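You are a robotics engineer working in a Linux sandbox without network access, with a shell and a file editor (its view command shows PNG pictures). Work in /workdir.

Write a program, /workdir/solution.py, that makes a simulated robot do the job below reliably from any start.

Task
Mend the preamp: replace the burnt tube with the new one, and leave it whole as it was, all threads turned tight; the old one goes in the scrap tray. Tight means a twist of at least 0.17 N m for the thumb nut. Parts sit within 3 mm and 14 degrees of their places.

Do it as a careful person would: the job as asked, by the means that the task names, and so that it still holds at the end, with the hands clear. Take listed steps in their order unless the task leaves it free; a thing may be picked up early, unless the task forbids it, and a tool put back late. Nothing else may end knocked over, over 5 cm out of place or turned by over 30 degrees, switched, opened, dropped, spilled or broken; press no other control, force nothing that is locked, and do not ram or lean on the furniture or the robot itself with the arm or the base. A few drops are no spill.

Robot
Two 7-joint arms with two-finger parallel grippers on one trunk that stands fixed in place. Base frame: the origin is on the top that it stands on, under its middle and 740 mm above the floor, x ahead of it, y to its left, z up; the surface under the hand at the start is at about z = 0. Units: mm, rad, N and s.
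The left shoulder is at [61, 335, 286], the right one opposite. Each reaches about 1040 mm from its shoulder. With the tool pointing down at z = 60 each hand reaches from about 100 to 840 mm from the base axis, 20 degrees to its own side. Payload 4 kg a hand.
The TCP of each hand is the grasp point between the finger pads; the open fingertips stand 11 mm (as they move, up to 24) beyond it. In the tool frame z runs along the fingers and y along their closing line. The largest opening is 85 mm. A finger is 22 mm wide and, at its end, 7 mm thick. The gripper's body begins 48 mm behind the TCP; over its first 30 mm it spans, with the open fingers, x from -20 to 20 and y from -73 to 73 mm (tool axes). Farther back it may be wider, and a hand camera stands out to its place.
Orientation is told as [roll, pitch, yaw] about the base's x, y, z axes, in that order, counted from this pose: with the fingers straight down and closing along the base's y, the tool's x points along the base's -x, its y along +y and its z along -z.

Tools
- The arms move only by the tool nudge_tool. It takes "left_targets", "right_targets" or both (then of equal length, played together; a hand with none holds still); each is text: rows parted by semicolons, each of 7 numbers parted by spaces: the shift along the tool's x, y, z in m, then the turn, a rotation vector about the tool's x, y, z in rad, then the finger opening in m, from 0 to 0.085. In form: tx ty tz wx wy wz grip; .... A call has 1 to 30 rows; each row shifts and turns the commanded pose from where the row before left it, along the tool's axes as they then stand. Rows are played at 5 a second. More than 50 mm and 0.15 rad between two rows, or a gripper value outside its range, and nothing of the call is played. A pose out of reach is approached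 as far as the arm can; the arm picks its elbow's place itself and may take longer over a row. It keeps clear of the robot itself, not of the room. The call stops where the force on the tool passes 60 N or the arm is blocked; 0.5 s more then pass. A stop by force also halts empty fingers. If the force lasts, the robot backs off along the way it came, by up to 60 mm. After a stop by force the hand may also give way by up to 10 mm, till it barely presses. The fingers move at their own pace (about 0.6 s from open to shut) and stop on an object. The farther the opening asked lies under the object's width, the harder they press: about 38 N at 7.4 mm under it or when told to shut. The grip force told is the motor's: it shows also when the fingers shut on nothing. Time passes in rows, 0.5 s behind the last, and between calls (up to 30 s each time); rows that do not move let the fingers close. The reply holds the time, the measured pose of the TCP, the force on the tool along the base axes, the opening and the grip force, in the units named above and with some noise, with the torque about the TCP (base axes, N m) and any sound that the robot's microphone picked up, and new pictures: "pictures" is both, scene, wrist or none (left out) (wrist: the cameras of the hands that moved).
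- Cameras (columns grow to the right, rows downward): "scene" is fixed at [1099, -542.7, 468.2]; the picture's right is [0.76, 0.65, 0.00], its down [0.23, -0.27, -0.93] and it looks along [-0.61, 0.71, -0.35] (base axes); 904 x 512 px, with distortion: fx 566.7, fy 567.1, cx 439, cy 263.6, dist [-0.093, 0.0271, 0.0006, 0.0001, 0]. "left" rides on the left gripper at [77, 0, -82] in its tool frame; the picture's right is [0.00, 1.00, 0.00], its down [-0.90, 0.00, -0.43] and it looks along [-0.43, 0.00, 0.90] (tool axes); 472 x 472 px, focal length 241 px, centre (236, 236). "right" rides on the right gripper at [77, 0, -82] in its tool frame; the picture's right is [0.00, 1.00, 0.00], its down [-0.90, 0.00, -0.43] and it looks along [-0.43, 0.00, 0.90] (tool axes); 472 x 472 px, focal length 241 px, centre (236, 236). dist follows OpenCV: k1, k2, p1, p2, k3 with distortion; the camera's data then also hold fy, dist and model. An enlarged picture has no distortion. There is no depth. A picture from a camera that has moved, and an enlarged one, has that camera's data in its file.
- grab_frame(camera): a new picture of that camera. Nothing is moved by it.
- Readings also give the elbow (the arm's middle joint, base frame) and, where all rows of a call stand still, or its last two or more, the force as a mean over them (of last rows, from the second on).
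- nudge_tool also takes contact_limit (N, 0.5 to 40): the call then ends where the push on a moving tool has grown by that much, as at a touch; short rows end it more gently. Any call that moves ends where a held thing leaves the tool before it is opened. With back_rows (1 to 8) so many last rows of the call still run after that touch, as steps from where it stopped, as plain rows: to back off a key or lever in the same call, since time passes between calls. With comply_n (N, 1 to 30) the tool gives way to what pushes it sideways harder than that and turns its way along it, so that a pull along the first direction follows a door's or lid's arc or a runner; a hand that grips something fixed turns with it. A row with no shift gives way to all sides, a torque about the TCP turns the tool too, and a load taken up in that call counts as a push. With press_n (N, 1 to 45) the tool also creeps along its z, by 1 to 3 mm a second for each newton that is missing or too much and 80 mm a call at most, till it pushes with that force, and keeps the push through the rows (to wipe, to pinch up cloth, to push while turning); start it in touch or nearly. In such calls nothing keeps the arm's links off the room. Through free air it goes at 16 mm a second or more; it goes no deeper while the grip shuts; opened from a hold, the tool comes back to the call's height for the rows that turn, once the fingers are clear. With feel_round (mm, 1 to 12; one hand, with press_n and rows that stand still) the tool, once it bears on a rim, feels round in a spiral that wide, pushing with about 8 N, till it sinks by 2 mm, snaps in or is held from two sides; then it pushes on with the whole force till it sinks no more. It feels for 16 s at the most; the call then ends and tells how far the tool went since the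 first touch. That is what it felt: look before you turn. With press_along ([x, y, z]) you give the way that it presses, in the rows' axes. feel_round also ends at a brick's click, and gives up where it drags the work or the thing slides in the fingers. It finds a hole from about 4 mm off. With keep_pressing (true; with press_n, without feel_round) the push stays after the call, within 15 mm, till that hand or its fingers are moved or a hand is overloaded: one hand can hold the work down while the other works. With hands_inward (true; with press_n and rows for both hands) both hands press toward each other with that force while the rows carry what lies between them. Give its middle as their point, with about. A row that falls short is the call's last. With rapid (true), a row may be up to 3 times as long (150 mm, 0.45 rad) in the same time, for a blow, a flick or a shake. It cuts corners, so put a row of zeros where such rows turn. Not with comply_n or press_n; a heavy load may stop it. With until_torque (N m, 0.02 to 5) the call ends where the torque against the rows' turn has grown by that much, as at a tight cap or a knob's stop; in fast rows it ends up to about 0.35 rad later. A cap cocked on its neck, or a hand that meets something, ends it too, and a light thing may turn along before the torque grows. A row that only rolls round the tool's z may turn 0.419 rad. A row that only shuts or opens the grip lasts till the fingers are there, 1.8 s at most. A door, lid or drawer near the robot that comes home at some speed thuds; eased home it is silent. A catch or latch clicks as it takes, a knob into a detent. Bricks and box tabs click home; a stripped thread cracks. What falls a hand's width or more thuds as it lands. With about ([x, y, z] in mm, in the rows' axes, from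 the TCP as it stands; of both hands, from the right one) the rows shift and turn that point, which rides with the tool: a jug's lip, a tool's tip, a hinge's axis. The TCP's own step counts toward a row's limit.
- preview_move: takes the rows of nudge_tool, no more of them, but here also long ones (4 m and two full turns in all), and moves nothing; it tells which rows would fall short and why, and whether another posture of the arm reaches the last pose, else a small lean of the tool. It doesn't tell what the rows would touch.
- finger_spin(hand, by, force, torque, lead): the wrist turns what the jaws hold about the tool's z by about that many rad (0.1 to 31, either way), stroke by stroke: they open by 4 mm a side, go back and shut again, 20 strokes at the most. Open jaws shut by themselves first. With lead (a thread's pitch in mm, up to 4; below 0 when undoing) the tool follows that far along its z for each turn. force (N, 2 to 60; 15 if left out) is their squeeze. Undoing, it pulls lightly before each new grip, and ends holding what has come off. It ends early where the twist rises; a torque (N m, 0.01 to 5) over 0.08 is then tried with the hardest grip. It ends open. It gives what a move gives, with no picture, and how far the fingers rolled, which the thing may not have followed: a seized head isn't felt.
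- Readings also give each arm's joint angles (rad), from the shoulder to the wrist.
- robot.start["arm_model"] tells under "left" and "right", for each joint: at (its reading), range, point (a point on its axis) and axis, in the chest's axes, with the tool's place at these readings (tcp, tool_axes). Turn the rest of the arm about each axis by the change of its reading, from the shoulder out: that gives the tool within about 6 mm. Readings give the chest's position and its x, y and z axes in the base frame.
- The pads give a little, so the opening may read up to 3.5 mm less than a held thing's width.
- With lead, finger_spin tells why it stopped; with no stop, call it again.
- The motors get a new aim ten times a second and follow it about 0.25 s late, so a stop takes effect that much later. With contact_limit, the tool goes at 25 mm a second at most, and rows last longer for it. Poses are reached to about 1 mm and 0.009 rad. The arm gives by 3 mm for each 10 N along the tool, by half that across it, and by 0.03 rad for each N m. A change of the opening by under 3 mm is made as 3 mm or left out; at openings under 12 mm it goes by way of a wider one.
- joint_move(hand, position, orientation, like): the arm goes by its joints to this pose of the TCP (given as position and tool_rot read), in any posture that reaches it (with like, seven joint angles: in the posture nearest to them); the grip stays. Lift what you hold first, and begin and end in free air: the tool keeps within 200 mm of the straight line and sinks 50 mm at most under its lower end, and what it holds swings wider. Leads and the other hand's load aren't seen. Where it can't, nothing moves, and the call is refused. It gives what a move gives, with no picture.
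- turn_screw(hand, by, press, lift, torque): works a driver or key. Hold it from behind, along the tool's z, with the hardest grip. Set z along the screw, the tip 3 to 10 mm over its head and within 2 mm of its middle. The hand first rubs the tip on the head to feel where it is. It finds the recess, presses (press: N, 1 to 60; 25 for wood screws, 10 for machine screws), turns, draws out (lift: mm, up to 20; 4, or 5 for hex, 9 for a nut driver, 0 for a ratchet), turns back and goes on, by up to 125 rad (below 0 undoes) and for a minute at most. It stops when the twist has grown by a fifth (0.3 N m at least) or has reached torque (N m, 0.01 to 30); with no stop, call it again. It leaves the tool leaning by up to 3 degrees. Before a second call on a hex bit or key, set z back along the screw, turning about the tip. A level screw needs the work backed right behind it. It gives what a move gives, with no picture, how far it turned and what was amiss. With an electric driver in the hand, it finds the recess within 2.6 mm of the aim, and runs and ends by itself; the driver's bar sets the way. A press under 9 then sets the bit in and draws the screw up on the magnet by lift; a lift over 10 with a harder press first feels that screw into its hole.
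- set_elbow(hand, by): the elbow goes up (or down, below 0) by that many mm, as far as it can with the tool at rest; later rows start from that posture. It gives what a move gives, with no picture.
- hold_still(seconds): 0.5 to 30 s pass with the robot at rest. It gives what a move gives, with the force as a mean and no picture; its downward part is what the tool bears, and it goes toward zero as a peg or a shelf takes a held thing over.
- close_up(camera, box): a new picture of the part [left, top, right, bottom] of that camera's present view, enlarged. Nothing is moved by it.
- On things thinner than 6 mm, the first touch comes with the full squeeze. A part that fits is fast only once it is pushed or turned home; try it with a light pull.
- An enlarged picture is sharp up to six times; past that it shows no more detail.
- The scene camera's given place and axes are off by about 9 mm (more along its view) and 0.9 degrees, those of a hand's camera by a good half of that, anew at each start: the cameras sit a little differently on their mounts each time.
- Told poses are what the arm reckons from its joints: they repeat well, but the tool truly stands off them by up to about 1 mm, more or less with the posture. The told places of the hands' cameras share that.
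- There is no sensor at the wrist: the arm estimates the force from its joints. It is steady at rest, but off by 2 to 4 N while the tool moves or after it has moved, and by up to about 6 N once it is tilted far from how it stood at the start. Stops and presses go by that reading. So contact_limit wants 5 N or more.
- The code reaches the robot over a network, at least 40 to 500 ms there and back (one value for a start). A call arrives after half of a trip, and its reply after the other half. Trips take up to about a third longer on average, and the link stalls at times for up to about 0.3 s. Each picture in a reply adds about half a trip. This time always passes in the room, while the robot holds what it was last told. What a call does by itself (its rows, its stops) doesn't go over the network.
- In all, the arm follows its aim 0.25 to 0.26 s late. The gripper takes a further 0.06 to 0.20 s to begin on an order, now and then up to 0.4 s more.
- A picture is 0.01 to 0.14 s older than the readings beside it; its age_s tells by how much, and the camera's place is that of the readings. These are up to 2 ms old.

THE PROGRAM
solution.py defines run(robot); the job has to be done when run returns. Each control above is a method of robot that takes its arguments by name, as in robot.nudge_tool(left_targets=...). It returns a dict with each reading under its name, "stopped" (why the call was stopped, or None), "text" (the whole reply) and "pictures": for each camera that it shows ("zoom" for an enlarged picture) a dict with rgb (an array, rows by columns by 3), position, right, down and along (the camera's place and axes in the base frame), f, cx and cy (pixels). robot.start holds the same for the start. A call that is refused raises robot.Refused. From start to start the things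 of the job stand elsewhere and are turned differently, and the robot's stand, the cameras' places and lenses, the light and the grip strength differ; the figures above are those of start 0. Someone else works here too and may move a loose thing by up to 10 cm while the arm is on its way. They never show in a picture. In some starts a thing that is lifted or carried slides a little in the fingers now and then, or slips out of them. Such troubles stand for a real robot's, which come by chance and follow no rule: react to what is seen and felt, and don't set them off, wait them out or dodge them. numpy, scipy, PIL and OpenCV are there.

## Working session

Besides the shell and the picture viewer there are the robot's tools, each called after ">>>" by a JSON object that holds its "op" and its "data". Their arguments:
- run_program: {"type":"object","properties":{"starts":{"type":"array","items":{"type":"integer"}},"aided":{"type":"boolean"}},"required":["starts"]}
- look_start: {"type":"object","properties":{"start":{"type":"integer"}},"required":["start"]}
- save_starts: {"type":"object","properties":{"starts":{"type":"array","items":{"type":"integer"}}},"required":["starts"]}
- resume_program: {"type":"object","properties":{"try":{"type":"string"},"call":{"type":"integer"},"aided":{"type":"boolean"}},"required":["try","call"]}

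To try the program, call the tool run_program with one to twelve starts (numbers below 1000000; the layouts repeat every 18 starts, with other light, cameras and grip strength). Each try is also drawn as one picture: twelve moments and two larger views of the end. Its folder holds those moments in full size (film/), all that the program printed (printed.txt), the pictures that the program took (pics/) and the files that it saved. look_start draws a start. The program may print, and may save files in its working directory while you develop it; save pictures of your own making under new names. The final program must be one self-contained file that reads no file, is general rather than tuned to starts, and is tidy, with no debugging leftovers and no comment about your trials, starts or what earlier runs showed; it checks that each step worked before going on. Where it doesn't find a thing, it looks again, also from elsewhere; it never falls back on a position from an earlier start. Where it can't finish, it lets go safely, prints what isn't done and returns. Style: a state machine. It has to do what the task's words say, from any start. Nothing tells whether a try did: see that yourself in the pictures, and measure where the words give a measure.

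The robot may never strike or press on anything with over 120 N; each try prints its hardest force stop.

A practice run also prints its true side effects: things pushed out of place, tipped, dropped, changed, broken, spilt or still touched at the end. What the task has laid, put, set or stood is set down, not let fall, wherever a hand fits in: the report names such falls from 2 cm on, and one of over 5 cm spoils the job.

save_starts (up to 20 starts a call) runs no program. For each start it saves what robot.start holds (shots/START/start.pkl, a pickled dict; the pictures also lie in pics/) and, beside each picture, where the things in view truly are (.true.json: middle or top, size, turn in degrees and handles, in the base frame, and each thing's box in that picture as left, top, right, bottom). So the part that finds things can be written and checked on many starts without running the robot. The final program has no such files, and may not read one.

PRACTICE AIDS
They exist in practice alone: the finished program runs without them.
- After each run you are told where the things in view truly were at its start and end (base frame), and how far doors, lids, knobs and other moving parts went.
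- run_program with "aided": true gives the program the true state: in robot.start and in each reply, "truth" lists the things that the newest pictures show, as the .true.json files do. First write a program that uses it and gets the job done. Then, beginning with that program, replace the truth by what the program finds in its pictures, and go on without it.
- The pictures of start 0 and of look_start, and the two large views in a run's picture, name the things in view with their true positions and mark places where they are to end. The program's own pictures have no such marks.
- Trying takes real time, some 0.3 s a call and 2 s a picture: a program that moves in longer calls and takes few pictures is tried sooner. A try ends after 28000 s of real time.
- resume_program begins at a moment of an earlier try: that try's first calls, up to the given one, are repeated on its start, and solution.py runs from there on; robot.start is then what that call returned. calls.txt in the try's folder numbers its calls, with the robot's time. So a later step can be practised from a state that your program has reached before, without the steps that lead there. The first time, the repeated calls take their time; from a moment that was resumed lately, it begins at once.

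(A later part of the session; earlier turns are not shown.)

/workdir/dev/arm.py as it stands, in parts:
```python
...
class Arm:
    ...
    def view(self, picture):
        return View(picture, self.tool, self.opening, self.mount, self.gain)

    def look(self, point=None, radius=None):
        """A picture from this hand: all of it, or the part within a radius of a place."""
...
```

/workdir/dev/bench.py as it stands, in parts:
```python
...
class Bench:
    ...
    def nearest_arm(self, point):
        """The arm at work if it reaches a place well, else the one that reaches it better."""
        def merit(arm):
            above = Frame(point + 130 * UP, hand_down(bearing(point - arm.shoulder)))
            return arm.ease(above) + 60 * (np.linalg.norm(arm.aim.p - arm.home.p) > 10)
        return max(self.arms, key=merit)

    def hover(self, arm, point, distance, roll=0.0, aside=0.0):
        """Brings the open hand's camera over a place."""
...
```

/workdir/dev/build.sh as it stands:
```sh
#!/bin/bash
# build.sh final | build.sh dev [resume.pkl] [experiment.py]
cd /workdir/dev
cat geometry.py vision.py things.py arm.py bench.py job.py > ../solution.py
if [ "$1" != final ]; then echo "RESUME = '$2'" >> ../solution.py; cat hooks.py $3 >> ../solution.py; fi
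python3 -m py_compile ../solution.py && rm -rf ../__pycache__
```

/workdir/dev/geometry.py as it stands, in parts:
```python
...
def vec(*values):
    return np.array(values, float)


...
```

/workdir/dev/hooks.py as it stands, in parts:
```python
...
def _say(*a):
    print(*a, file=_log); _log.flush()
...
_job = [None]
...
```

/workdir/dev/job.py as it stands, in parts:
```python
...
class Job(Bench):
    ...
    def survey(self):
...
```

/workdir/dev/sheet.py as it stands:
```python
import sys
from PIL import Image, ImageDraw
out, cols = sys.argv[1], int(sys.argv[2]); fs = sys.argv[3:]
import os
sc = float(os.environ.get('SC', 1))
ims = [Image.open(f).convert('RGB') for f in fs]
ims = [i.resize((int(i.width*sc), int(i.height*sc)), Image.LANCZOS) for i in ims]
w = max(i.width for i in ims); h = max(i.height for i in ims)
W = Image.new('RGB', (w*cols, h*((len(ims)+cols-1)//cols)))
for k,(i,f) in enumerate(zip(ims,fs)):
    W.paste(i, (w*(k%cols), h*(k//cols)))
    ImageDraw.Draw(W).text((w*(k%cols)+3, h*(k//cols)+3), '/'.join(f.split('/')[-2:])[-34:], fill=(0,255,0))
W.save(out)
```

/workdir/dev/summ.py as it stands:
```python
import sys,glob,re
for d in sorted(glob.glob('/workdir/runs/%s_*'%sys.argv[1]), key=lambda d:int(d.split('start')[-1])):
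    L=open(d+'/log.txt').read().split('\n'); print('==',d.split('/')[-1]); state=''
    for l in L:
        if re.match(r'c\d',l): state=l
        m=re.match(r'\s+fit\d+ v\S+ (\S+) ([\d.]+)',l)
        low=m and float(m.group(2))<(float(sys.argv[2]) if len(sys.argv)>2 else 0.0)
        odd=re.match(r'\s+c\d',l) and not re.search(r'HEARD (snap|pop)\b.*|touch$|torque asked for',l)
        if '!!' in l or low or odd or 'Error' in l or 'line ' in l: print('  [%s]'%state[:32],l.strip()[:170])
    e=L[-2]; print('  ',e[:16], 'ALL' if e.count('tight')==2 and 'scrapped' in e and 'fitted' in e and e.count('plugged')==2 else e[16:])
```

>>> {"op": "run_program", "data": {"starts": [1,2,3,4,5,6,7,8]}}

```text
start 1: the program ran to its end; ended at 512 s after 170 calls; force stops 0; side effects: preamp cage is still touched; picture: runs/026_start1/film.png
truly, at the start (base frame, mm): tube cage middle [555.0, 60.0, 106.0], turned 90.0 degrees; tube middle [555.0, 35.0, 96.0], turned 90.0 degrees; tube middle [599.0, -233.0, 19.0], turned -156.0 degrees; thumb nut middle [555.0, -34.0, 73.0], turned 90.0 degrees; thumb nut middle [555.0, 154.0, 73.0], turned 90.0 degrees; burnt tube middle [555.0, 85.0, 96.0], turned 90.0 degrees; scrap tray top [560.0, 275.0, 13.0], turned 90.0 degrees; preamp leaflet middle [250.0, 70.0, 133.0], turned 90.0 degrees; tube preamp middle [527.0, 60.0, 61.0], turned 90.0 degrees; brown work board middle [560.0, 70.0, 13.0], turned 90.0 degrees
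truly, at the end (base frame, mm): tube cage middle [667.0, 159.0, 81.0], turned 89.0 degrees; tube middle [556.0, 35.0, 96.0], turned 90.0 degrees; tube middle [561.0, -140.0, 54.0], turned -104.0 degrees; thumb nut middle [591.0, -50.0, 71.0], turned -24.0 degrees; thumb nut middle [590.0, 170.0, 71.0], turned -18.0 degrees; burnt tube middle [556.0, 85.0, 96.0], turned 90.0 degrees; scrap tray top [560.0, 275.0, 13.0], turned 90.0 degrees; brown work board middle [560.0, 70.0, 13.0], turned 90.0 degrees; scrap tray middle [560.0, 275.0, 20.0], turned 90.0 degrees; tube preamp middle [528.0, 60.0, 61.0], turned 90.0 degrees; preamp leaflet middle [250.0, 70.0, 133.0], turned 90.0 degrees
park_cage: the cage's place is not free
park_cage: the cage's place is not free
park_cage: the cage's place is not free

start 2: the program ran to its end; ended at 61 s after 33 calls; force stops 0; side effects: none; picture: runs/026_start2/film.png
truly, at the start (base frame, mm): tube cage middle [555.0, 10.0, 106.0], turned 90.0 degrees; tube middle [555.0, -15.0, 96.0], turned 90.0 degrees; tube middle [522.0, -169.0, 24.0], turned -12.0 degrees; thumb nut middle [555.0, -84.0, 73.0], turned 90.0 degrees; thumb nut middle [555.0, 104.0, 73.0], turned 90.0 degrees; burnt tube middle [555.0, 35.0, 96.0], turned 90.0 degrees; scrap tray top [560.0, 225.0, 13.0], turned 90.0 degrees; tube preamp middle [527.0, 10.0, 61.0], turned 90.0 degrees; preamp leaflet middle [250.0, 20.0, 133.0], turned 90.0 degrees; scrap tray middle [560.0, 225.0, 20.0], turned 90.0 degrees; brown work board middle [560.0, 20.0, 13.0], turned 90.0 degrees
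truly, at the end (base frame, mm): tube cage middle [555.0, 10.0, 106.0], turned 90.0 degrees; tube middle [555.0, -15.0, 96.0], turned 90.0 degrees; tube middle [522.0, -169.0, 24.0], turned -12.0 degrees; thumb nut middle [555.0, -84.0, 73.0], turned 90.0 degrees; thumb nut middle [555.0, 104.0, 73.0], turned 90.0 degrees; burnt tube middle [555.0, 35.0, 96.0], turned 90.0 degrees; scrap tray top [560.0, 225.0, 13.0], turned 90.0 degrees; tube preamp middle [527.0, 10.0, 61.0], turned 90.0 degrees; brown work board middle [560.0, 20.0, 13.0], turned 90.0 degrees; preamp leaflet middle [250.0, 20.0, 133.0], turned 90.0 degrees; scrap tray middle [560.0, 225.0, 20.0], turned 90.0 degrees; teal band shirt middle [351.0, 581.0, 35.0], its own corners (two of the hem, then the upper outer ends) [[291.0, 557.0, 1.0], [341.0, 604.0, 1.0], [457.0, 571.0, 1.0], [375.0, 542.0, 1.0]], the middle of its top edge [367.0, 560.0, 77.0], 17% lying open
fetch_new_tube: no grasp leads from the new tube to the holder
fetch_new_tube: no grasp leads from the new tube to the holder
fetch_new_tube: the new tube is no longer where it was seen

start 3: the program ran to its end; ended at 696 s after 273 calls; force stops 0; side effects: none; picture: runs/026_start3/film.png
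truly, at the start (base frame, mm): tube cage middle [555.0, 10.0, 106.0], turned 90.0 degrees; tube middle [555.0, -15.0, 96.0], turned 90.0 degrees; tube middle [463.0, -213.0, 24.0], turned -141.0 degrees; thumb nut middle [555.0, -84.0, 73.0], turned 90.0 degrees; thumb nut middle [555.0, 104.0, 73.0], turned 90.0 degrees; burnt tube middle [555.0, 35.0, 96.0], turned 90.0 degrees; scrap tray top [560.0, 225.0, 13.0], turned 90.0 degrees; tube preamp middle [527.0, 10.0, 61.0], turned 90.0 degrees; preamp leaflet middle [250.0, 20.0, 133.0], turned 90.0 degrees; brown work board middle [560.0, 20.0, 13.0], turned 90.0 degrees
truly, at the end (base frame, mm): tube cage middle [555.0, 10.0, 106.0], turned 90.0 degrees; tube middle [555.0, -15.0, 96.0], turned 90.0 degrees; tube middle [555.0, 35.0, 96.0], turned 91.0 degrees; thumb nut middle [590.0, -101.0, 71.0], turned -31.0 degrees; thumb nut middle [590.0, 120.0, 71.0], turned 58.0 degrees; burnt tube middle [566.0, 226.0, 28.0], turned -92.0 degrees; scrap tray top [560.0, 225.0, 13.0], turned 90.0 degrees; tube preamp middle [527.0, 10.0, 61.0], turned 90.0 degrees; brown work board middle [560.0, 20.0, 13.0], turned 90.0 degrees; teal band shirt middle [351.0, 581.0, 35.0], its own corners (two of the hem, then the upper outer ends) [[291.0, 557.0, 1.0], [342.0, 604.0, 1.0], [457.0, 570.0, 1.0], [376.0, 542.0, 1.0]], the middle of its top edge [367.0, 560.0, 77.0], 17% lying open; scrap tray middle [560.0, 225.0, 20.0], turned 90.0 degrees; preamp leaflet middle [250.0, 20.0, 133.0], turned 90.0 degrees; patch sheet middle [429.0, 20.0, -197.0], turned 90.0 degrees
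take_nut: the right thumb nut is no longer where it was seen
take_nut: the right thumb nut is no longer where it was seen
take_nut: the right thumb nut is no longer where it was seen

start 4: the program ran to its end; ended at 1375 s after 441 calls; force stops 0; side effects: none; picture: runs/026_start4/film.png
truly, at the start (base frame, mm): tube cage middle [555.0, -40.0, 106.0], turned 90.0 degrees; tube middle [555.0, -65.0, 96.0], turned 90.0 degrees; tube middle [507.0, -346.0, 15.0], turned -96.0 degrees; thumb nut middle [555.0, -134.0, 73.0], turned 90.0 degrees; thumb nut middle [555.0, 54.0, 73.0], turned 90.0 degrees; burnt tube middle [555.0, -15.0, 96.0], turned 90.0 degrees; scrap tray top [560.0, 175.0, 13.0], turned 90.0 degrees; scrap tray middle [560.0, 175.0, 20.0], turned 90.0 degrees; preamp leaflet middle [250.0, -30.0, 133.0], turned 90.0 degrees; tube preamp middle [527.0, -40.0, 61.0], turned 90.0 degrees; brown work board middle [560.0, -30.0, 13.0], turned 90.0 degrees
truly, at the end (base frame, mm): tube cage middle [555.0, -40.0, 106.0], turned 90.0 degrees; tube middle [555.0, -65.0, 96.0], turned 89.0 degrees; tube middle [555.0, -16.0, 96.0], turned 90.0 degrees; thumb nut middle [554.0, -134.0, 73.0], turned -61.0 degrees; thumb nut middle [556.0, 53.0, 73.0], turned 28.0 degrees; burnt tube middle [564.0, 179.0, 28.0], turned -93.0 degrees; scrap tray top [560.0, 175.0, 13.0], turned 90.0 degrees; teal band shirt middle [351.0, 531.0, 35.0], its own corners (two of the hem, then the upper outer ends) [[291.0, 507.0, 1.0], [341.0, 554.0, 1.0], [457.0, 521.0, 1.0], [375.0, 492.0, 1.0]], the middle of its top edge [367.0, 510.0, 77.0], 17% lying open
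unscrew_nut: the right thumb nut does not come off

start 5: the program ran to its end; ended at 1086 s after 285 calls; force stops 0; side effects: none; picture: runs/026_start5/film.png
truly, at the start (base frame, mm): tube cage middle [456.0, 46.0, 106.0], turned 135.0 degrees; tube middle [474.0, 28.0, 96.0], turned 135.0 degrees; tube middle [731.0, -155.0, 15.0], turned 170.0 degrees; thumb nut middle [523.0, -21.0, 73.0], turned 135.0 degrees; thumb nut middle [390.0, 112.0, 73.0], turned 135.0 degrees; burnt tube middle [438.0, 64.0, 96.0], turned 135.0 degrees; scrap tray top [308.0, 202.0, 13.0], turned 135.0 degrees; preamp leaflet middle [234.0, -162.0, 133.0], turned 135.0 degrees; tube preamp middle [436.0, 26.0, 61.0], turned 135.0 degrees; scrap tray middle [308.0, 202.0, 20.0], turned 135.0 degrees
truly, at the end (base frame, mm): tube cage middle [463.0, 46.0, 106.0], turned 136.0 degrees; tube middle [481.0, 29.0, 96.0], turned 136.0 degrees; tube middle [602.0, -91.0, 54.0], turned 27.0 degrees; thumb nut middle [531.0, -19.0, 79.0], turned -152.0 degrees; thumb nut middle [395.0, 111.0, 73.0], turned 136.0 degrees; burnt tube middle [445.0, 63.0, 96.0], turned 136.0 degrees; scrap tray top [308.0, 202.0, 13.0], turned 135.0 degrees; tube preamp middle [443.0, 26.0, 61.0], turned 136.0 degrees; brown work board middle [455.0, 57.0, 13.0], turned 135.0 degrees; preamp leaflet middle [234.0, -162.0, 133.0], turned 135.0 degrees; scrap tray middle [308.0, 202.0, 20.0], turned 135.0 degrees
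unscrew_nut: the right thumb nut does not come off
unscrew_nut: the right thumb nut does not come off
unscrew_nut: the right thumb nut does not come off

start 6: the program ran to its end; ended at 1215 s after 295 calls; force stops 0; side effects: none; picture: runs/026_start6/film.png
truly, at the start (base frame, mm): tube cage middle [555.0, 60.0, 106.0], turned 90.0 degrees; tube middle [555.0, 35.0, 96.0], turned 90.0 degrees; tube middle [635.0, -122.0, 24.0], turned -93.0 degrees; thumb nut middle [555.0, -34.0, 73.0], turned 90.0 degrees; thumb nut middle [555.0, 154.0, 73.0], turned 90.0 degrees; burnt tube middle [555.0, 85.0, 96.0], turned 90.0 degrees; scrap tray top [560.0, 275.0, 13.0], turned 90.0 degrees; preamp leaflet middle [250.0, 70.0, 133.0], turned 90.0 degrees; tube preamp middle [527.0, 60.0, 61.0], turned 90.0 degrees; scrap tray middle [560.0, 275.0, 20.0], turned 90.0 degrees; brown work board middle [560.0, 70.0, 13.0], turned 90.0 degrees
truly, at the end (base frame, mm): tube cage middle [558.0, 58.0, 106.0], turned 91.0 degrees; tube middle [558.0, 33.0, 96.0], turned 91.0 degrees; tube middle [560.0, -138.0, 54.0], turned 55.0 degrees; thumb nut middle [559.0, -37.0, 79.0], turned 130.0 degrees; thumb nut middle [557.0, 152.0, 73.0], turned 91.0 degrees; burnt tube middle [558.0, 83.0, 96.0], turned 91.0 degrees; scrap tray top [560.0, 275.0, 13.0], turned 90.0 degrees; tube preamp middle [530.0, 57.0, 61.0], turned 91.0 degrees; brown work board middle [561.0, 69.0, 13.0], turned 90.0 degrees; preamp leaflet middle [250.0, 70.0, 133.0], turned 90.0 degrees; scrap tray middle [560.0, 275.0, 20.0], turned 90.0 degrees
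unscrew_nut: the right thumb nut does not come off
unscrew_nut: the right thumb nut does not come off
unscrew_nut: the right thumb nut does not come off

start 7: the program ran to its end; ended at 160 s after 77 calls; force stops 0; side effects: none; picture: runs/026_start7/film.png
truly, at the start (base frame, mm): tube cage middle [555.0, 110.0, 106.0], turned 90.0 degrees; tube middle [555.0, 85.0, 96.0], turned 90.0 degrees; tube middle [562.0, -293.0, 15.0], turned 96.0 degrees; thumb nut middle [555.0, 16.0, 73.0], turned 90.0 degrees; thumb nut middle [555.0, 204.0, 73.0], turned 90.0 degrees; burnt tube middle [555.0, 135.0, 96.0], turned 90.0 degrees; scrap tray top [560.0, 325.0, 13.0], turned 90.0 degrees; preamp leaflet middle [250.0, 120.0, 133.0], turned 90.0 degrees; tube preamp middle [527.0, 110.0, 61.0], turned 90.0 degrees
truly, at the end (base frame, mm): tube cage middle [555.0, 110.0, 106.0], turned 90.0 degrees; tube middle [555.0, 85.0, 96.0], turned 90.0 degrees; tube middle [562.0, -293.0, 15.0], turned 96.0 degrees; thumb nut middle [555.0, 16.0, 73.0], turned 90.0 degrees; thumb nut middle [555.0, 204.0, 73.0], turned 90.0 degrees; burnt tube middle [555.0, 135.0, 96.0], turned 90.0 degrees; scrap tray top [560.0, 325.0, 13.0], turned 90.0 degrees; tube preamp middle [527.0, 110.0, 61.0], turned 90.0 degrees; brown work board middle [560.0, 120.0, 13.0], turned 90.0 degrees; scrap tray middle [560.0, 325.0, 20.0], turned 90.0 degrees; preamp leaflet middle [250.0, 120.0, 133.0], turned 90.0 degrees
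fetch_new_tube: no grasp leads from the new tube to the holder
fetch_new_tube: the new tube is no longer where it was seen
fetch_new_tube: the new tube is no longer where it was seen

start 8: the program ran to its end; ended at 605 s after 207 calls; force stops 0; side effects: none; picture: runs/026_start8/film.png
truly, at the start (base frame, mm): tube cage middle [505.0, 60.0, 106.0], turned 90.0 degrees; tube middle [505.0, 35.0, 96.0], turned 90.0 degrees; tube middle [442.0, -199.0, 22.0], turned -145.0 degrees; thumb nut middle [505.0, -34.0, 73.0], turned 90.0 degrees; thumb nut middle [505.0, 154.0, 73.0], turned 90.0 degrees; burnt tube middle [505.0, 85.0, 96.0], turned 90.0 degrees; scrap tray top [510.0, 275.0, 13.0], turned 90.0 degrees; scrap tray middle [510.0, 275.0, 20.0], turned 90.0 degrees; tube preamp middle [477.0, 60.0, 61.0], turned 90.0 degrees; brown work board middle [510.0, 70.0, 13.0], turned 90.0 degrees; preamp leaflet middle [200.0, 70.0, 133.0], turned 90.0 degrees
truly, at the end (base frame, mm): tube cage middle [618.0, 59.0, 52.0], turned 90.0 degrees; tube middle [505.0, 35.0, 96.0], turned 90.0 degrees; tube middle [510.0, -138.0, 54.0], turned -75.0 degrees; thumb nut middle [536.0, -50.0, 71.0], turned -90.0 degrees; thumb nut middle [541.0, 170.0, 71.0], turned 28.0 degrees; burnt tube middle [505.0, 85.0, 96.0], turned 90.0 degrees; scrap tray top [510.0, 275.0, 13.0], turned 90.0 degrees; tube preamp middle [477.0, 60.0, 61.0], turned 90.0 degrees; brown work board middle [510.0, 70.0, 13.0], turned 90.0 degrees; scrap tray middle [510.0, 275.0, 20.0], turned 90.0 degrees; preamp leaflet middle [200.0, 70.0, 133.0], turned 90.0 degrees
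take_old_tube: the scrap tray is nowhere to be seen
Traceback (most recent call last):
  File "solution.py", line 1675, in run
    (experiment(job) if 'experiment' in globals() else job.run())
                                                       ~~~~~~~^^
  File "solution.py", line 1138, in run
    state(*arguments)
    ~~~~~^^^^^^^^^^^^
  File "solution.py", line 1481, in take_old_tube
    self.find(self.tray, self.tray.frame.p)
                         ^^^^^^^^^^^^^^^^^
AttributeError: 'NoneType' object has no attribute 'p'
```

```bash
cd /workdir/dev; python3 summ.py 026 0.5
```

```text
== 026_start1
  [c146 t476 park_cage left] !! c154 the cage's place is not free
  [c154 t489 park_cage left] !! c162 the cage's place is not free
  [c162 t500 park_cage left] !! c170 the cage's place is not free
   end c170 t512 [( 'cage', 'held'), ('new tube', 'standing'), ('good tube', 'plugged'), ('burnt tube', 'plugged'), ('right thumb nut', 'parked'), ('left thumb nut', 'parked')]
== 026_start2
  [c14 t32 fetch_new_tube] fit005 v008 recognise:new_tube 0.35 [-0.65 -2.81 -2.39 -1.59 -1.97]
  [c14 t32 fetch_new_tube] !! c20 no grasp leads from the new tube to the holder
  [c20 t42 fetch_new_tube] fit007 v011 recognise:new_tube 0.34 [-1.28  4.62 -2.51  6.81 -0.65]
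  [c20 t42 fetch_new_tube] !! c26 no grasp leads from the new tube to the holder
  [c26 t49 fetch_new_tube] fit009 v014 recognise:new_tube 0.42 [ 0.17  1.13 -1.21  1.96 -2.94]
  [c26 t49 fetch_new_tube] fit010 v015 take_lying_tube:new_tube 0.17 [ 0.11  2.49  0.8  -1.48 -0.13]
  [c26 t49 fetch_new_tube] !! c33 the new tube is no longer where it was seen
   end c33 t61 [('c age', 'fitted'), ('new tube', 'loose'), ('good tube', 'plugged'), ('burnt tube', 'plugged'), ('right thumb nut', 'tight'), ('left thumb nut', 'tight')]
== 026_start3
  [c154 t481 take_old_tube] fit033 v026 recognise:scrap_tray 0.40 [-0.23  0.1  -0.04]
  [c241 t636 take_nut right thumb n] fit047 v039 recognise:right_thumb_nut 0.25 [-0.14 -2.02]
  [c241 t636 take_nut right thumb n] fit049 v042 recognise:right_thumb_nut 0.26 [ 0.26 -1.63]
  [c241 t636 take_nut right thumb n] !! c253 the right thumb nut is no longer where it was seen
  [c253 t661 take_nut right thumb n] fit050 v043 recognise:right_thumb_nut 0.28 [ 0.25 -1.59]
  [c253 t661 take_nut right thumb n] fit052 v046 recognise:right_thumb_nut 0.28 [ 0.09 -1.88]
  [c253 t661 take_nut right thumb n] !! c263 the right thumb nut is no longer where it was seen
  [c263 t678 take_nut right thumb n] fit053 v047 recognise:right_thumb_nut 0.29 [ 0.13 -1.79]
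  [c263 t678 take_nut right thumb n] fit055 v050 recognise:right_thumb_nut 0.25 [ 0.25 -1.84]
  [c263 t678 take_nut right thumb n] !! c273 the right thumb nut is no longer where it was seen
   end c273 t695 [( 'cage', 'fitted'), ('new tube', 'plugged'), ('good tube', 'plugged'), ('burnt tube', 'scrapped'), ('right thumb nut', 'parked'), ('left thumb nut', 'parked')]
== 026_start4
  [c14 t34 fetch_new_tube] fit005 v008 recognise:new_tube 0.36 [ 2.32  0.58  1.96  1.6  -4.74]
  [c14 t34 fetch_new_tube] fit006 v011 recognise:new_tube 0.36 [-0.29  2.66  1.64  8.56 -1.63]
  [c44 t85 unscrew_nut right thumb ] !! c134 the right thumb nut does not come off
   end c441 t1375 [ ALL
== 026_start5
  [c40 t77 unscrew_nut right thumb ] !! c126 the right thumb nut does not come off
  [c126 t445 unscrew_nut right thum] !! c204 the right thumb nut does not come off
  [c204 t769 unscrew_nut right thum] !! c285 the right thumb nut does not come off
   end c285 t1086 [ ('cage', 'fitted'), ('new tube', 'standing'), ('good tube', 'plugged'), ('burnt tube', 'plugged'), ('right thumb nut', 'threaded'), ('left thumb nut', 'tight')]
== 026_start6
  [c15 t38 fetch_new_tube] fit006 v008 recognise:new_tube 0.33 [-0.8   1.41  0.89  1.76 -2.56]
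  [c15 t38 fetch_new_tube] fit007 v009 recognise:new_tube 0.19 [ 1.84 -0.06 -0.31  4.14  2.34]
  [c32 t68 stand_new_tube right] fit011 v013 see_load:new_tube 0.00 [0. 0. 0. 0. 0. 0.]
  [c43 t89 unscrew_nut right thumb ] !! c132 the right thumb nut does not come off
  [c132 t517 unscrew_nut right thum] !! c215 the right thumb nut does not come off
  [c215 t878 unscrew_nut right thum] !! c295 the right thumb nut does not come off
   end c295 t1214 [ ('cage', 'fitted'), ('new tube', 'standing'), ('good tube', 'plugged'), ('burnt tube', 'plugged'), ('right thumb nut', 'threaded'), ('left thumb nut', 'tight')]
== 026_start7
  [c15 t37 fetch_new_tube] fit005 v008 recognise:new_tube 0.32 [-0.02 -1.24  0.46 -2.45 -1.76]
  [c15 t37 fetch_new_tube] fit006 v009 recognise:new_tube 0.33 [0.13 0.49 0.09 2.37 2.22]
  [c15 t37 fetch_new_tube] fit007 v011 recognise:new_tube 0.45 [-0.71 -0.72  2.86  2.71 -2.04]
  [c15 t37 fetch_new_tube] !! c28 no grasp leads from the new tube to the holder
  [c28 t71 fetch_new_tube] fit008 v013 recognise:new_tube 0.29 [ 0.32 -1.96  0.16 -2.7  -0.65]
  [c28 t71 fetch_new_tube] fit009 v014 recognise:new_tube 0.29 [ 0.43  1.01 -0.27  1.92  0.25]
  [c28 t71 fetch_new_tube] fit010 v016 recognise:new_tube 0.30 [ 0.38 -1.39  0.1  -3.79  1.27]
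  [c28 t71 fetch_new_tube] fit011 v017 recognise:new_tube 0.33 [ 0.62  0.7  -0.41  2.37  1.63]
  [c28 t71 fetch_new_tube] fit012 v019 recognise:new_tube 0.36 [ 0.59  0.96 -2.36  2.09  1.53]
  [c28 t71 fetch_new_tube] fit013 v020 recognise:new_tube 0.18 [-0.25 -0.98  0.   -5.09 -1.29]
  [c28 t71 fetch_new_tube] fit014 v022 recognise:new_tube 0.36 [0.81 1.72 0.43 3.32 1.87]
  [c28 t71 fetch_new_tube] fit015 v023 recognise:new_tube 0.31 [ 0.45 -1.9   1.22 -2.78 -0.91]
  [c28 t71 fetch_new_tube] fit016 v025 recognise:new_tube 0.16 [-1.02 -5.2   1.44 -5.09  1.99]
  [c28 t71 fetch_new_tube] fit017 v026 recognise:new_tube 0.26 [-1.66 -3.16  2.52 -7.27  2.49]
  [c28 t71 fetch_new_tube] fit018 v028 recognise:new_tube 0.47 [ 0.9   0.21 -3.76  6.52  3.25]
  [c28 t71 fetch_new_tube] fit019 v029 take_lying_tube:new_tube 0.29 [ 0.02  1.65 -0.23  3.34 -0.06]
  [c28 t71 fetch_new_tube] !! c67 the new tube is no longer where it was seen
  [c67 t141 fetch_new_tube] fit020 v031 recognise:new_tube 0.35 [-2.58 -2.52 -1.05 -8.16 -0.64]
  [c67 t141 fetch_new_tube] fit021 v032 recognise:new_tube 0.47 [ 0.58 -2.13 -3.36  4.82  0.72]
  [c67 t141 fetch_new_tube] fit022 v033 take_lying_tube:new_tube 0.08 [ 0.42  1.07 -0.08 -0.38  0.46]
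  [c67 t141 fetch_new_tube] !! c77 the new tube is no longer where it was seen
   end c77 t160 [(' cage', 'fitted'), ('new tube', 'loose'), ('good tube', 'plugged'), ('burnt tube', 'plugged'), ('right thumb nut', 'tight'), ('left thumb nut', 'tight')]
== 026_start8
  [c171 t543 take_old_tube] fit038 v030 recognise:scrap_tray 0.46 [-0.2   0.34  0.01]
  [c171 t543 take_old_tube] fit039 v032 recognise:scrap_tray 0.48 [-1.93 -0.06  0.01]
  [c171 t543 take_old_tube] fit041 v037 recognise:scrap_tray 0.46 [-1.93  0.01 -0.06]
  [c171 t543 take_old_tube] !! c204 the scrap tray is nowhere to be seen
  [c204 t598 take_old_tube] File "solution.py", line 1675, in run
  [c204 t598 take_old_tube] File "solution.py", line 1138, in run
  [c204 t598 take_old_tube] File "solution.py", line 1481, in take_old_tube
  [c204 t598 take_old_tube] AttributeError: 'NoneType' object has no attribute 'p'
   end c207 t604 [( 'cage', 'parked'), ('new tube', 'standing'), ('good tube', 'plugged'), ('burnt tube', 'plugged'), ('right thumb nut', 'parked'), ('left thumb nut', 'parked')]
```

```bash
cd /workdir/runs; SC=0.6 python3 ../dev/sheet.py /tmp/a.png 4 026_start2/f005* 026_start2/f006* 026_start2/f010* 026_start4/f005* 026_start6/f006* 026_start6/f007* 026_start6/f011* 026_start7/f005* 026_start7/f007* 026_start7/f018* 026_start7/f019* 026_start1/f005*
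```

```text
(no output)
```

View /tmp/a.png

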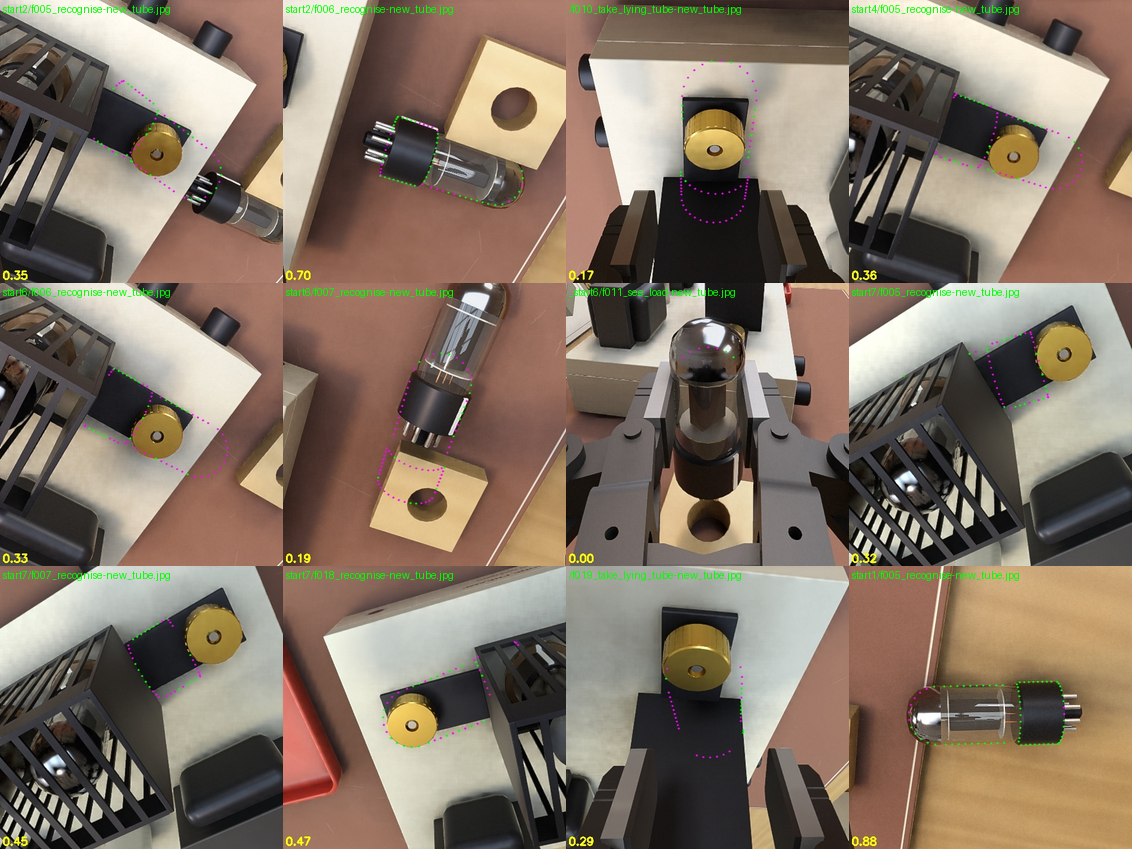

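```bash
cd /workdir/dev; cat > e22.py <<'E'
def experiment(job):
    _job[0] = job
    job.survey()
    T = job.rig.robot.start['truth']
    for k, (u, v) in enumerate(((0, -200), (0, -420), (0, 200))):
        spot = job.station(u, v, 20); arm = job.nearest_arm(spot)
        job.hover(arm, spot, 240.0); view = arm.look(); _say('WIDE', view.n)
        T = T + (job.rig.readings.get('truth') or [])
    t = [t for t in T if t['name'] == 'tube' and t['centre'][2] < 50][-1]
    m = vec(*t['centre']); _say('TUBE', t)
    for roll in (0, 1.3, -1.3):
        arm = job.nearest_arm(m); job.hover(arm, m + vec(6, -5, 0), 99, roll); view = arm.look(m + vec(6, -5, 0), 70); _say('CLOSE', view.n)
    m = job.tray.frame.p; arm = job.nearest_arm(m); job.hover(arm, m, 153); view = arm.look(m, 100); _say('TRAY', view.n)
E
./build.sh dev "" e22.py; cd ../runs; grep -E "^c(14[6-9]|15[0-4]) " 026_start1/trace.txt | cut -c1-170; grep -E "^c(13[0-9]|14[0-6]) " 026_start1/trace.txt | tail -5| cut -c1-170;  grep -A22 "c43 t89" 026_start6/log.txt | grep -v "stud:"; grep -E "^c(7[0-9]|8[0-4]) " 026_start6/trace.txt | cut -c1-150
```

```text
c146 t475.8 nudge_tool left 7 {} p [555.9  59.2 237.8] yaw 1.58 tilt 0.00 off [ 0.2 -0.  -0.2] 0.004 F [ 1.   0.7 -0.8] Mz 0.00 o 49.9 g 44.9 j [ 0.56  0.66  0.13  1.14 -
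c147 t478.9 nudge_tool left 11 {} p [668.5 158.4 108.8] yaw 1.57 tilt 0.00 off [ 0.2 -0.6 -0.2] 0.005 F [ 0.2  0.7 -0.7] Mz 0.16 o 49.9 g 44.9 j [ 0.32  0.94  0.1   1.   
c148 t480.1 nudge_tool left 2 {} p [668.6 158.5 108.9] yaw 1.57 tilt 0.00 off [ 0.3 -0.5 -0.1] 0.005 F [ 0.3  0.7 -0.7] Mz 0.14 o 49.9 g 44.9 j [ 0.32  0.94  0.1   1.   -
c149 t481.3 nudge_tool left 2 {} p [668.6 158.5 108.9] yaw 1.57 tilt 0.00 off [ 0.6 -1.  -0.1] 0.005 F [ 0.4  0.7 -0.7] Mz 0.14 o 49.9 g 45.1 j [ 0.32  0.94  0.1   1.   -
c150 t482.4 nudge_tool left 2 {} p [668.4 159.9 109.5] yaw 1.57 tilt 0.00 off [ 0.7 -0.1  0.5] 0.005 F [-0.3  0.1 -1.1] Mz 0.12 o 49.9 g 44.6 j [ 0.31  0.94  0.1   1.   -
c151 t483.7 nudge_tool left 2 {} p [667.8 158.9 108.3] yaw 1.57 tilt 0.00 off [ 0.2 -0.2 -0.8] 0.005 F [-0.3 -1.  -1. ] Mz 0.18 o 49.9 g 44.5 j [ 0.32  0.94  0.1   1.01 -
c152 t484.9 nudge_tool left 2 {} p [667.8 158.8 108.7] yaw 1.57 tilt 0.00 off [-0.3 -0.4 -0.3] 0.005 F [-0.1 -0.9 -1. ] Mz 0.22 o 49.9 g 44.9 j [ 0.32  0.94  0.1   1.01 -
c153 t487.3 nudge_tool left 14 {'contact_limit': 7.0} p [669.1 159.2 104.8] yaw 1.57 tilt 0.00 off [ 1.   0.1 15.8] 0.003 F [ 1.4  1.5 -0.6] Mz 0.19 o 49.9 g 45.2 j [ 0.3
c154 t488.9 nudge_tool left 4 {} p [668.2 158.7 134.8] yaw 1.57 tilt 0.00 off [-0.9 -0.5 -0. ] 0.002 F [-0.6  0.  -1.5] Mz -0.03 o 49.9 g 44.9 j [ 0.32  0.92  0.11  0.97 
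c142 t466.4 nudge_tool left 2 {} p [556.5  59.3 192.5] yaw 1.58 tilt 0.00 off [ 0.8  0.1 -0.5] 0.004 F [1.3 0.2 0.3] Mz 0.05 o 68.5 g 0.0 j [ 0.56  0.69  0.12  1.23 -0.08
c143 t469.6 nudge_tool left 12 {'contact_limit': 9.0} p [556.   59.3 147.8] yaw 1.58 tilt 0.00 off [ 0.3  0.1 -0.2] 0.004 F [ 0.1  0.1 -0.8] Mz 0.32 o 68.5 g 0.1 j [ 0.56
c144 t471.2 nudge_tool left 2 {} p [556.   59.3 148. ] yaw 1.58 tilt 0.00 off [ 0.3  0.1 -0. ] 0.005 F [0.  0.2 0. ] Mz 0.25 o 49.9 g 44.7 j [ 0.56  0.74  0.12  1.29 -0.0
c145 t473.6 nudge_tool left 8 {'contact_limit': 15.0} p [556.1  59.4 172.4] yaw 1.58 tilt 0.00 off [0.4 0.2 0.4] 0.004 F [ 0.4  0.6 -0.9] Mz -0.09 o 49.9 g 45.0 j [ 0.56 
c146 t475.8 nudge_tool left 7 {} p [555.9  59.2 237.8] yaw 1.58 tilt 0.00 off [ 0.2 -0.  -0.2] 0.004 F [ 1.   0.7 -0.8] Mz 0.00 o 49.9 g 44.9 j [ 0.56  0.66  0.13  1.14 -
c43 t89 unscrew_nut right thumb nut
   fit012 v014 see_preamp:preamp 0.77 [0.45 2.24 0.16]
   fit013 v015 see_nut_on_stud 0.79 [-0.07 -0.53 -0.66 -0.17  0.02 80.64]
   fit015 v016 see_nut_on_stud 0.85 [ 0.18  0.61  0.34 -0.06 -0.38 82.3 ]
   fit017 v017 see_nut_on_stud 0.81 [ 0.09 -0.19  0.09  0.17 -0.36 84.58]
   fit019 v018 see_nut_on_stud 0.83 [ 0.53  0.05  0.1  -0.19 -0.29 86.39]
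   fit021 v019 see_nut_on_stud 0.83 [-0.09 -0.37 -0.17 -0.14 -0.27 85.94]
   fit023 v020 see_nut_on_stud 0.78 [ 0.04 -0.35 -0.29 -0.04 -0.07 86.05]
   fit025 v021 see_nut_on_stud 0.79 [ 0.07 -0.26 -0.06  0.02 -0.04 86.21]
   fit027 v022 see_nut_on_stud 0.81 [ 0.19  0.14  0.13 -0.12 -0.26 85.96]
   fit029 v023 see_nut_on_stud 0.82 [ 0.16 -0.11 -0.04 -0.07 -0.24 86.08]
   fit031 v024 see_nut_on_stud 0.80 [ 0.   -0.12  0.19 -0.11 -0.28 86.11]
   fit033 v025 see_nut_on_stud 0.79 [ 0.13  0.31  0.02 -0.22 -0.24 86.36]
c70 t223.2 nudge_tool left 30 {} p [554.  -32.6  97.2] yaw -0.96 tilt 0.00 off [-1.1  0.  -0.5] 0.008 F [-2.4  2.8  1.7] Mz 0.04 o 24.4 g 37.4 j [ 0.6
c71 t234.2 nudge_tool left 30 {} p [554.2 -32.4  98.4] yaw -0.97 tilt 0.00 off [-0.9  0.2  0.1] 0.003 F [-0.6  1.4 -0.3] Mz -0.20 o 24.8 g 37.8 j [ 0.
c72 t245.7 nudge_tool left 30 {} p [554.3 -32.7  98.1] yaw -0.97 tilt 0.01 off [-0.8 -0.1 -0.8] 0.006 F [-2.3  2.  -0.3] Mz 0.04 o 24.8 g 37.8 j [ 0.6
c73 t247.1 nudge_tool left 2 {} p [555.2 -32.   99.3] yaw -0.97 tilt 0.00 off [0.1 0.6 0.4] 0.005 F [0.9 1.2 0.5] Mz 0.10 o 32.4 g 0.0 j [ 0.64  0.91 
c74 t248.7 nudge_tool left 4 {} p [555.4 -32.3  98.9] yaw -1.57 tilt 0.00 off [ 0.3  0.3 -0. ] 0.004 F [-0.1  0.5 -3.2] Mz -0.08 o 32.4 g 0.1 j [ 0.43
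c76 t259.2 nudge_tool left 29 {} p [554.1 -32.2  98.8] yaw -0.96 tilt 0.01 off [-1.5  0.4 -0.2] 0.008 F [-1.9  1.3  0.7] Mz -0.07 o 24.4 g 38.1 j [ 0.
c77 t263.1 nudge_tool left 10 {} p [554.5 -32.8  99.1] yaw -0.96 tilt 0.01 off [-1.1 -0.2 -0. ] 0.010 F [-2.   3.4  1. ] Mz -0.13 o 24.4 g 37.9 j [ 0.
c78 t264.5 nudge_tool left 2 {} p [555.8 -32.8  98.8] yaw -0.97 tilt 0.01 off [ 0.2 -0.2 -0.3] 0.006 F [ 1.  -0.2 -0.7] Mz -0.12 o 32.4 g 0.1 j [ 0.61
c79 t266.1 nudge_tool left 4 {} p [555.4 -32.6  99.3] yaw -1.57 tilt 0.00 off [-0.2  0.   0.2] 0.003 F [-0.1  0.1  1. ] Mz -0.01 o 32.4 g 0.1 j [ 0.41
c81 t276.7 nudge_tool left 29 {} p [554.7 -33.   97.6] yaw -0.97 tilt 0.00 off [-0.9  0.  -0.9] 0.004 F [-1.8  0.9 -0.4] Mz 0.04 o 24.8 g 37.7 j [ 0.5
c82 t287.5 nudge_tool left 30 {} p [554.4 -32.9  98.6] yaw -0.96 tilt 0.01 off [-1.2  0.1 -0.5] 0.008 F [-2.5  2.9  1.3] Mz 0.07 o 24.8 g 37.8 j [ 0.5
c83 t292.1 nudge_tool left 10 {} p [554.2 -32.5  98.8] yaw -0.96 tilt 0.00 off [-1.4  0.5 -0.5] 0.009 F [-3.6  1.3  0.9] Mz 0.04 o 24.8 g 37.4 j [ 0.5
c84 t293.9 nudge_tool left 2 {} p [554.2 -32.7  98.8] yaw -0.96 tilt 0.00 off [-1.4  0.3 -0.5] 0.011 F [-0.2  1.1 -0.6] Mz 0.05 o 32.4 g 0.0 j [ 0.59 
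```

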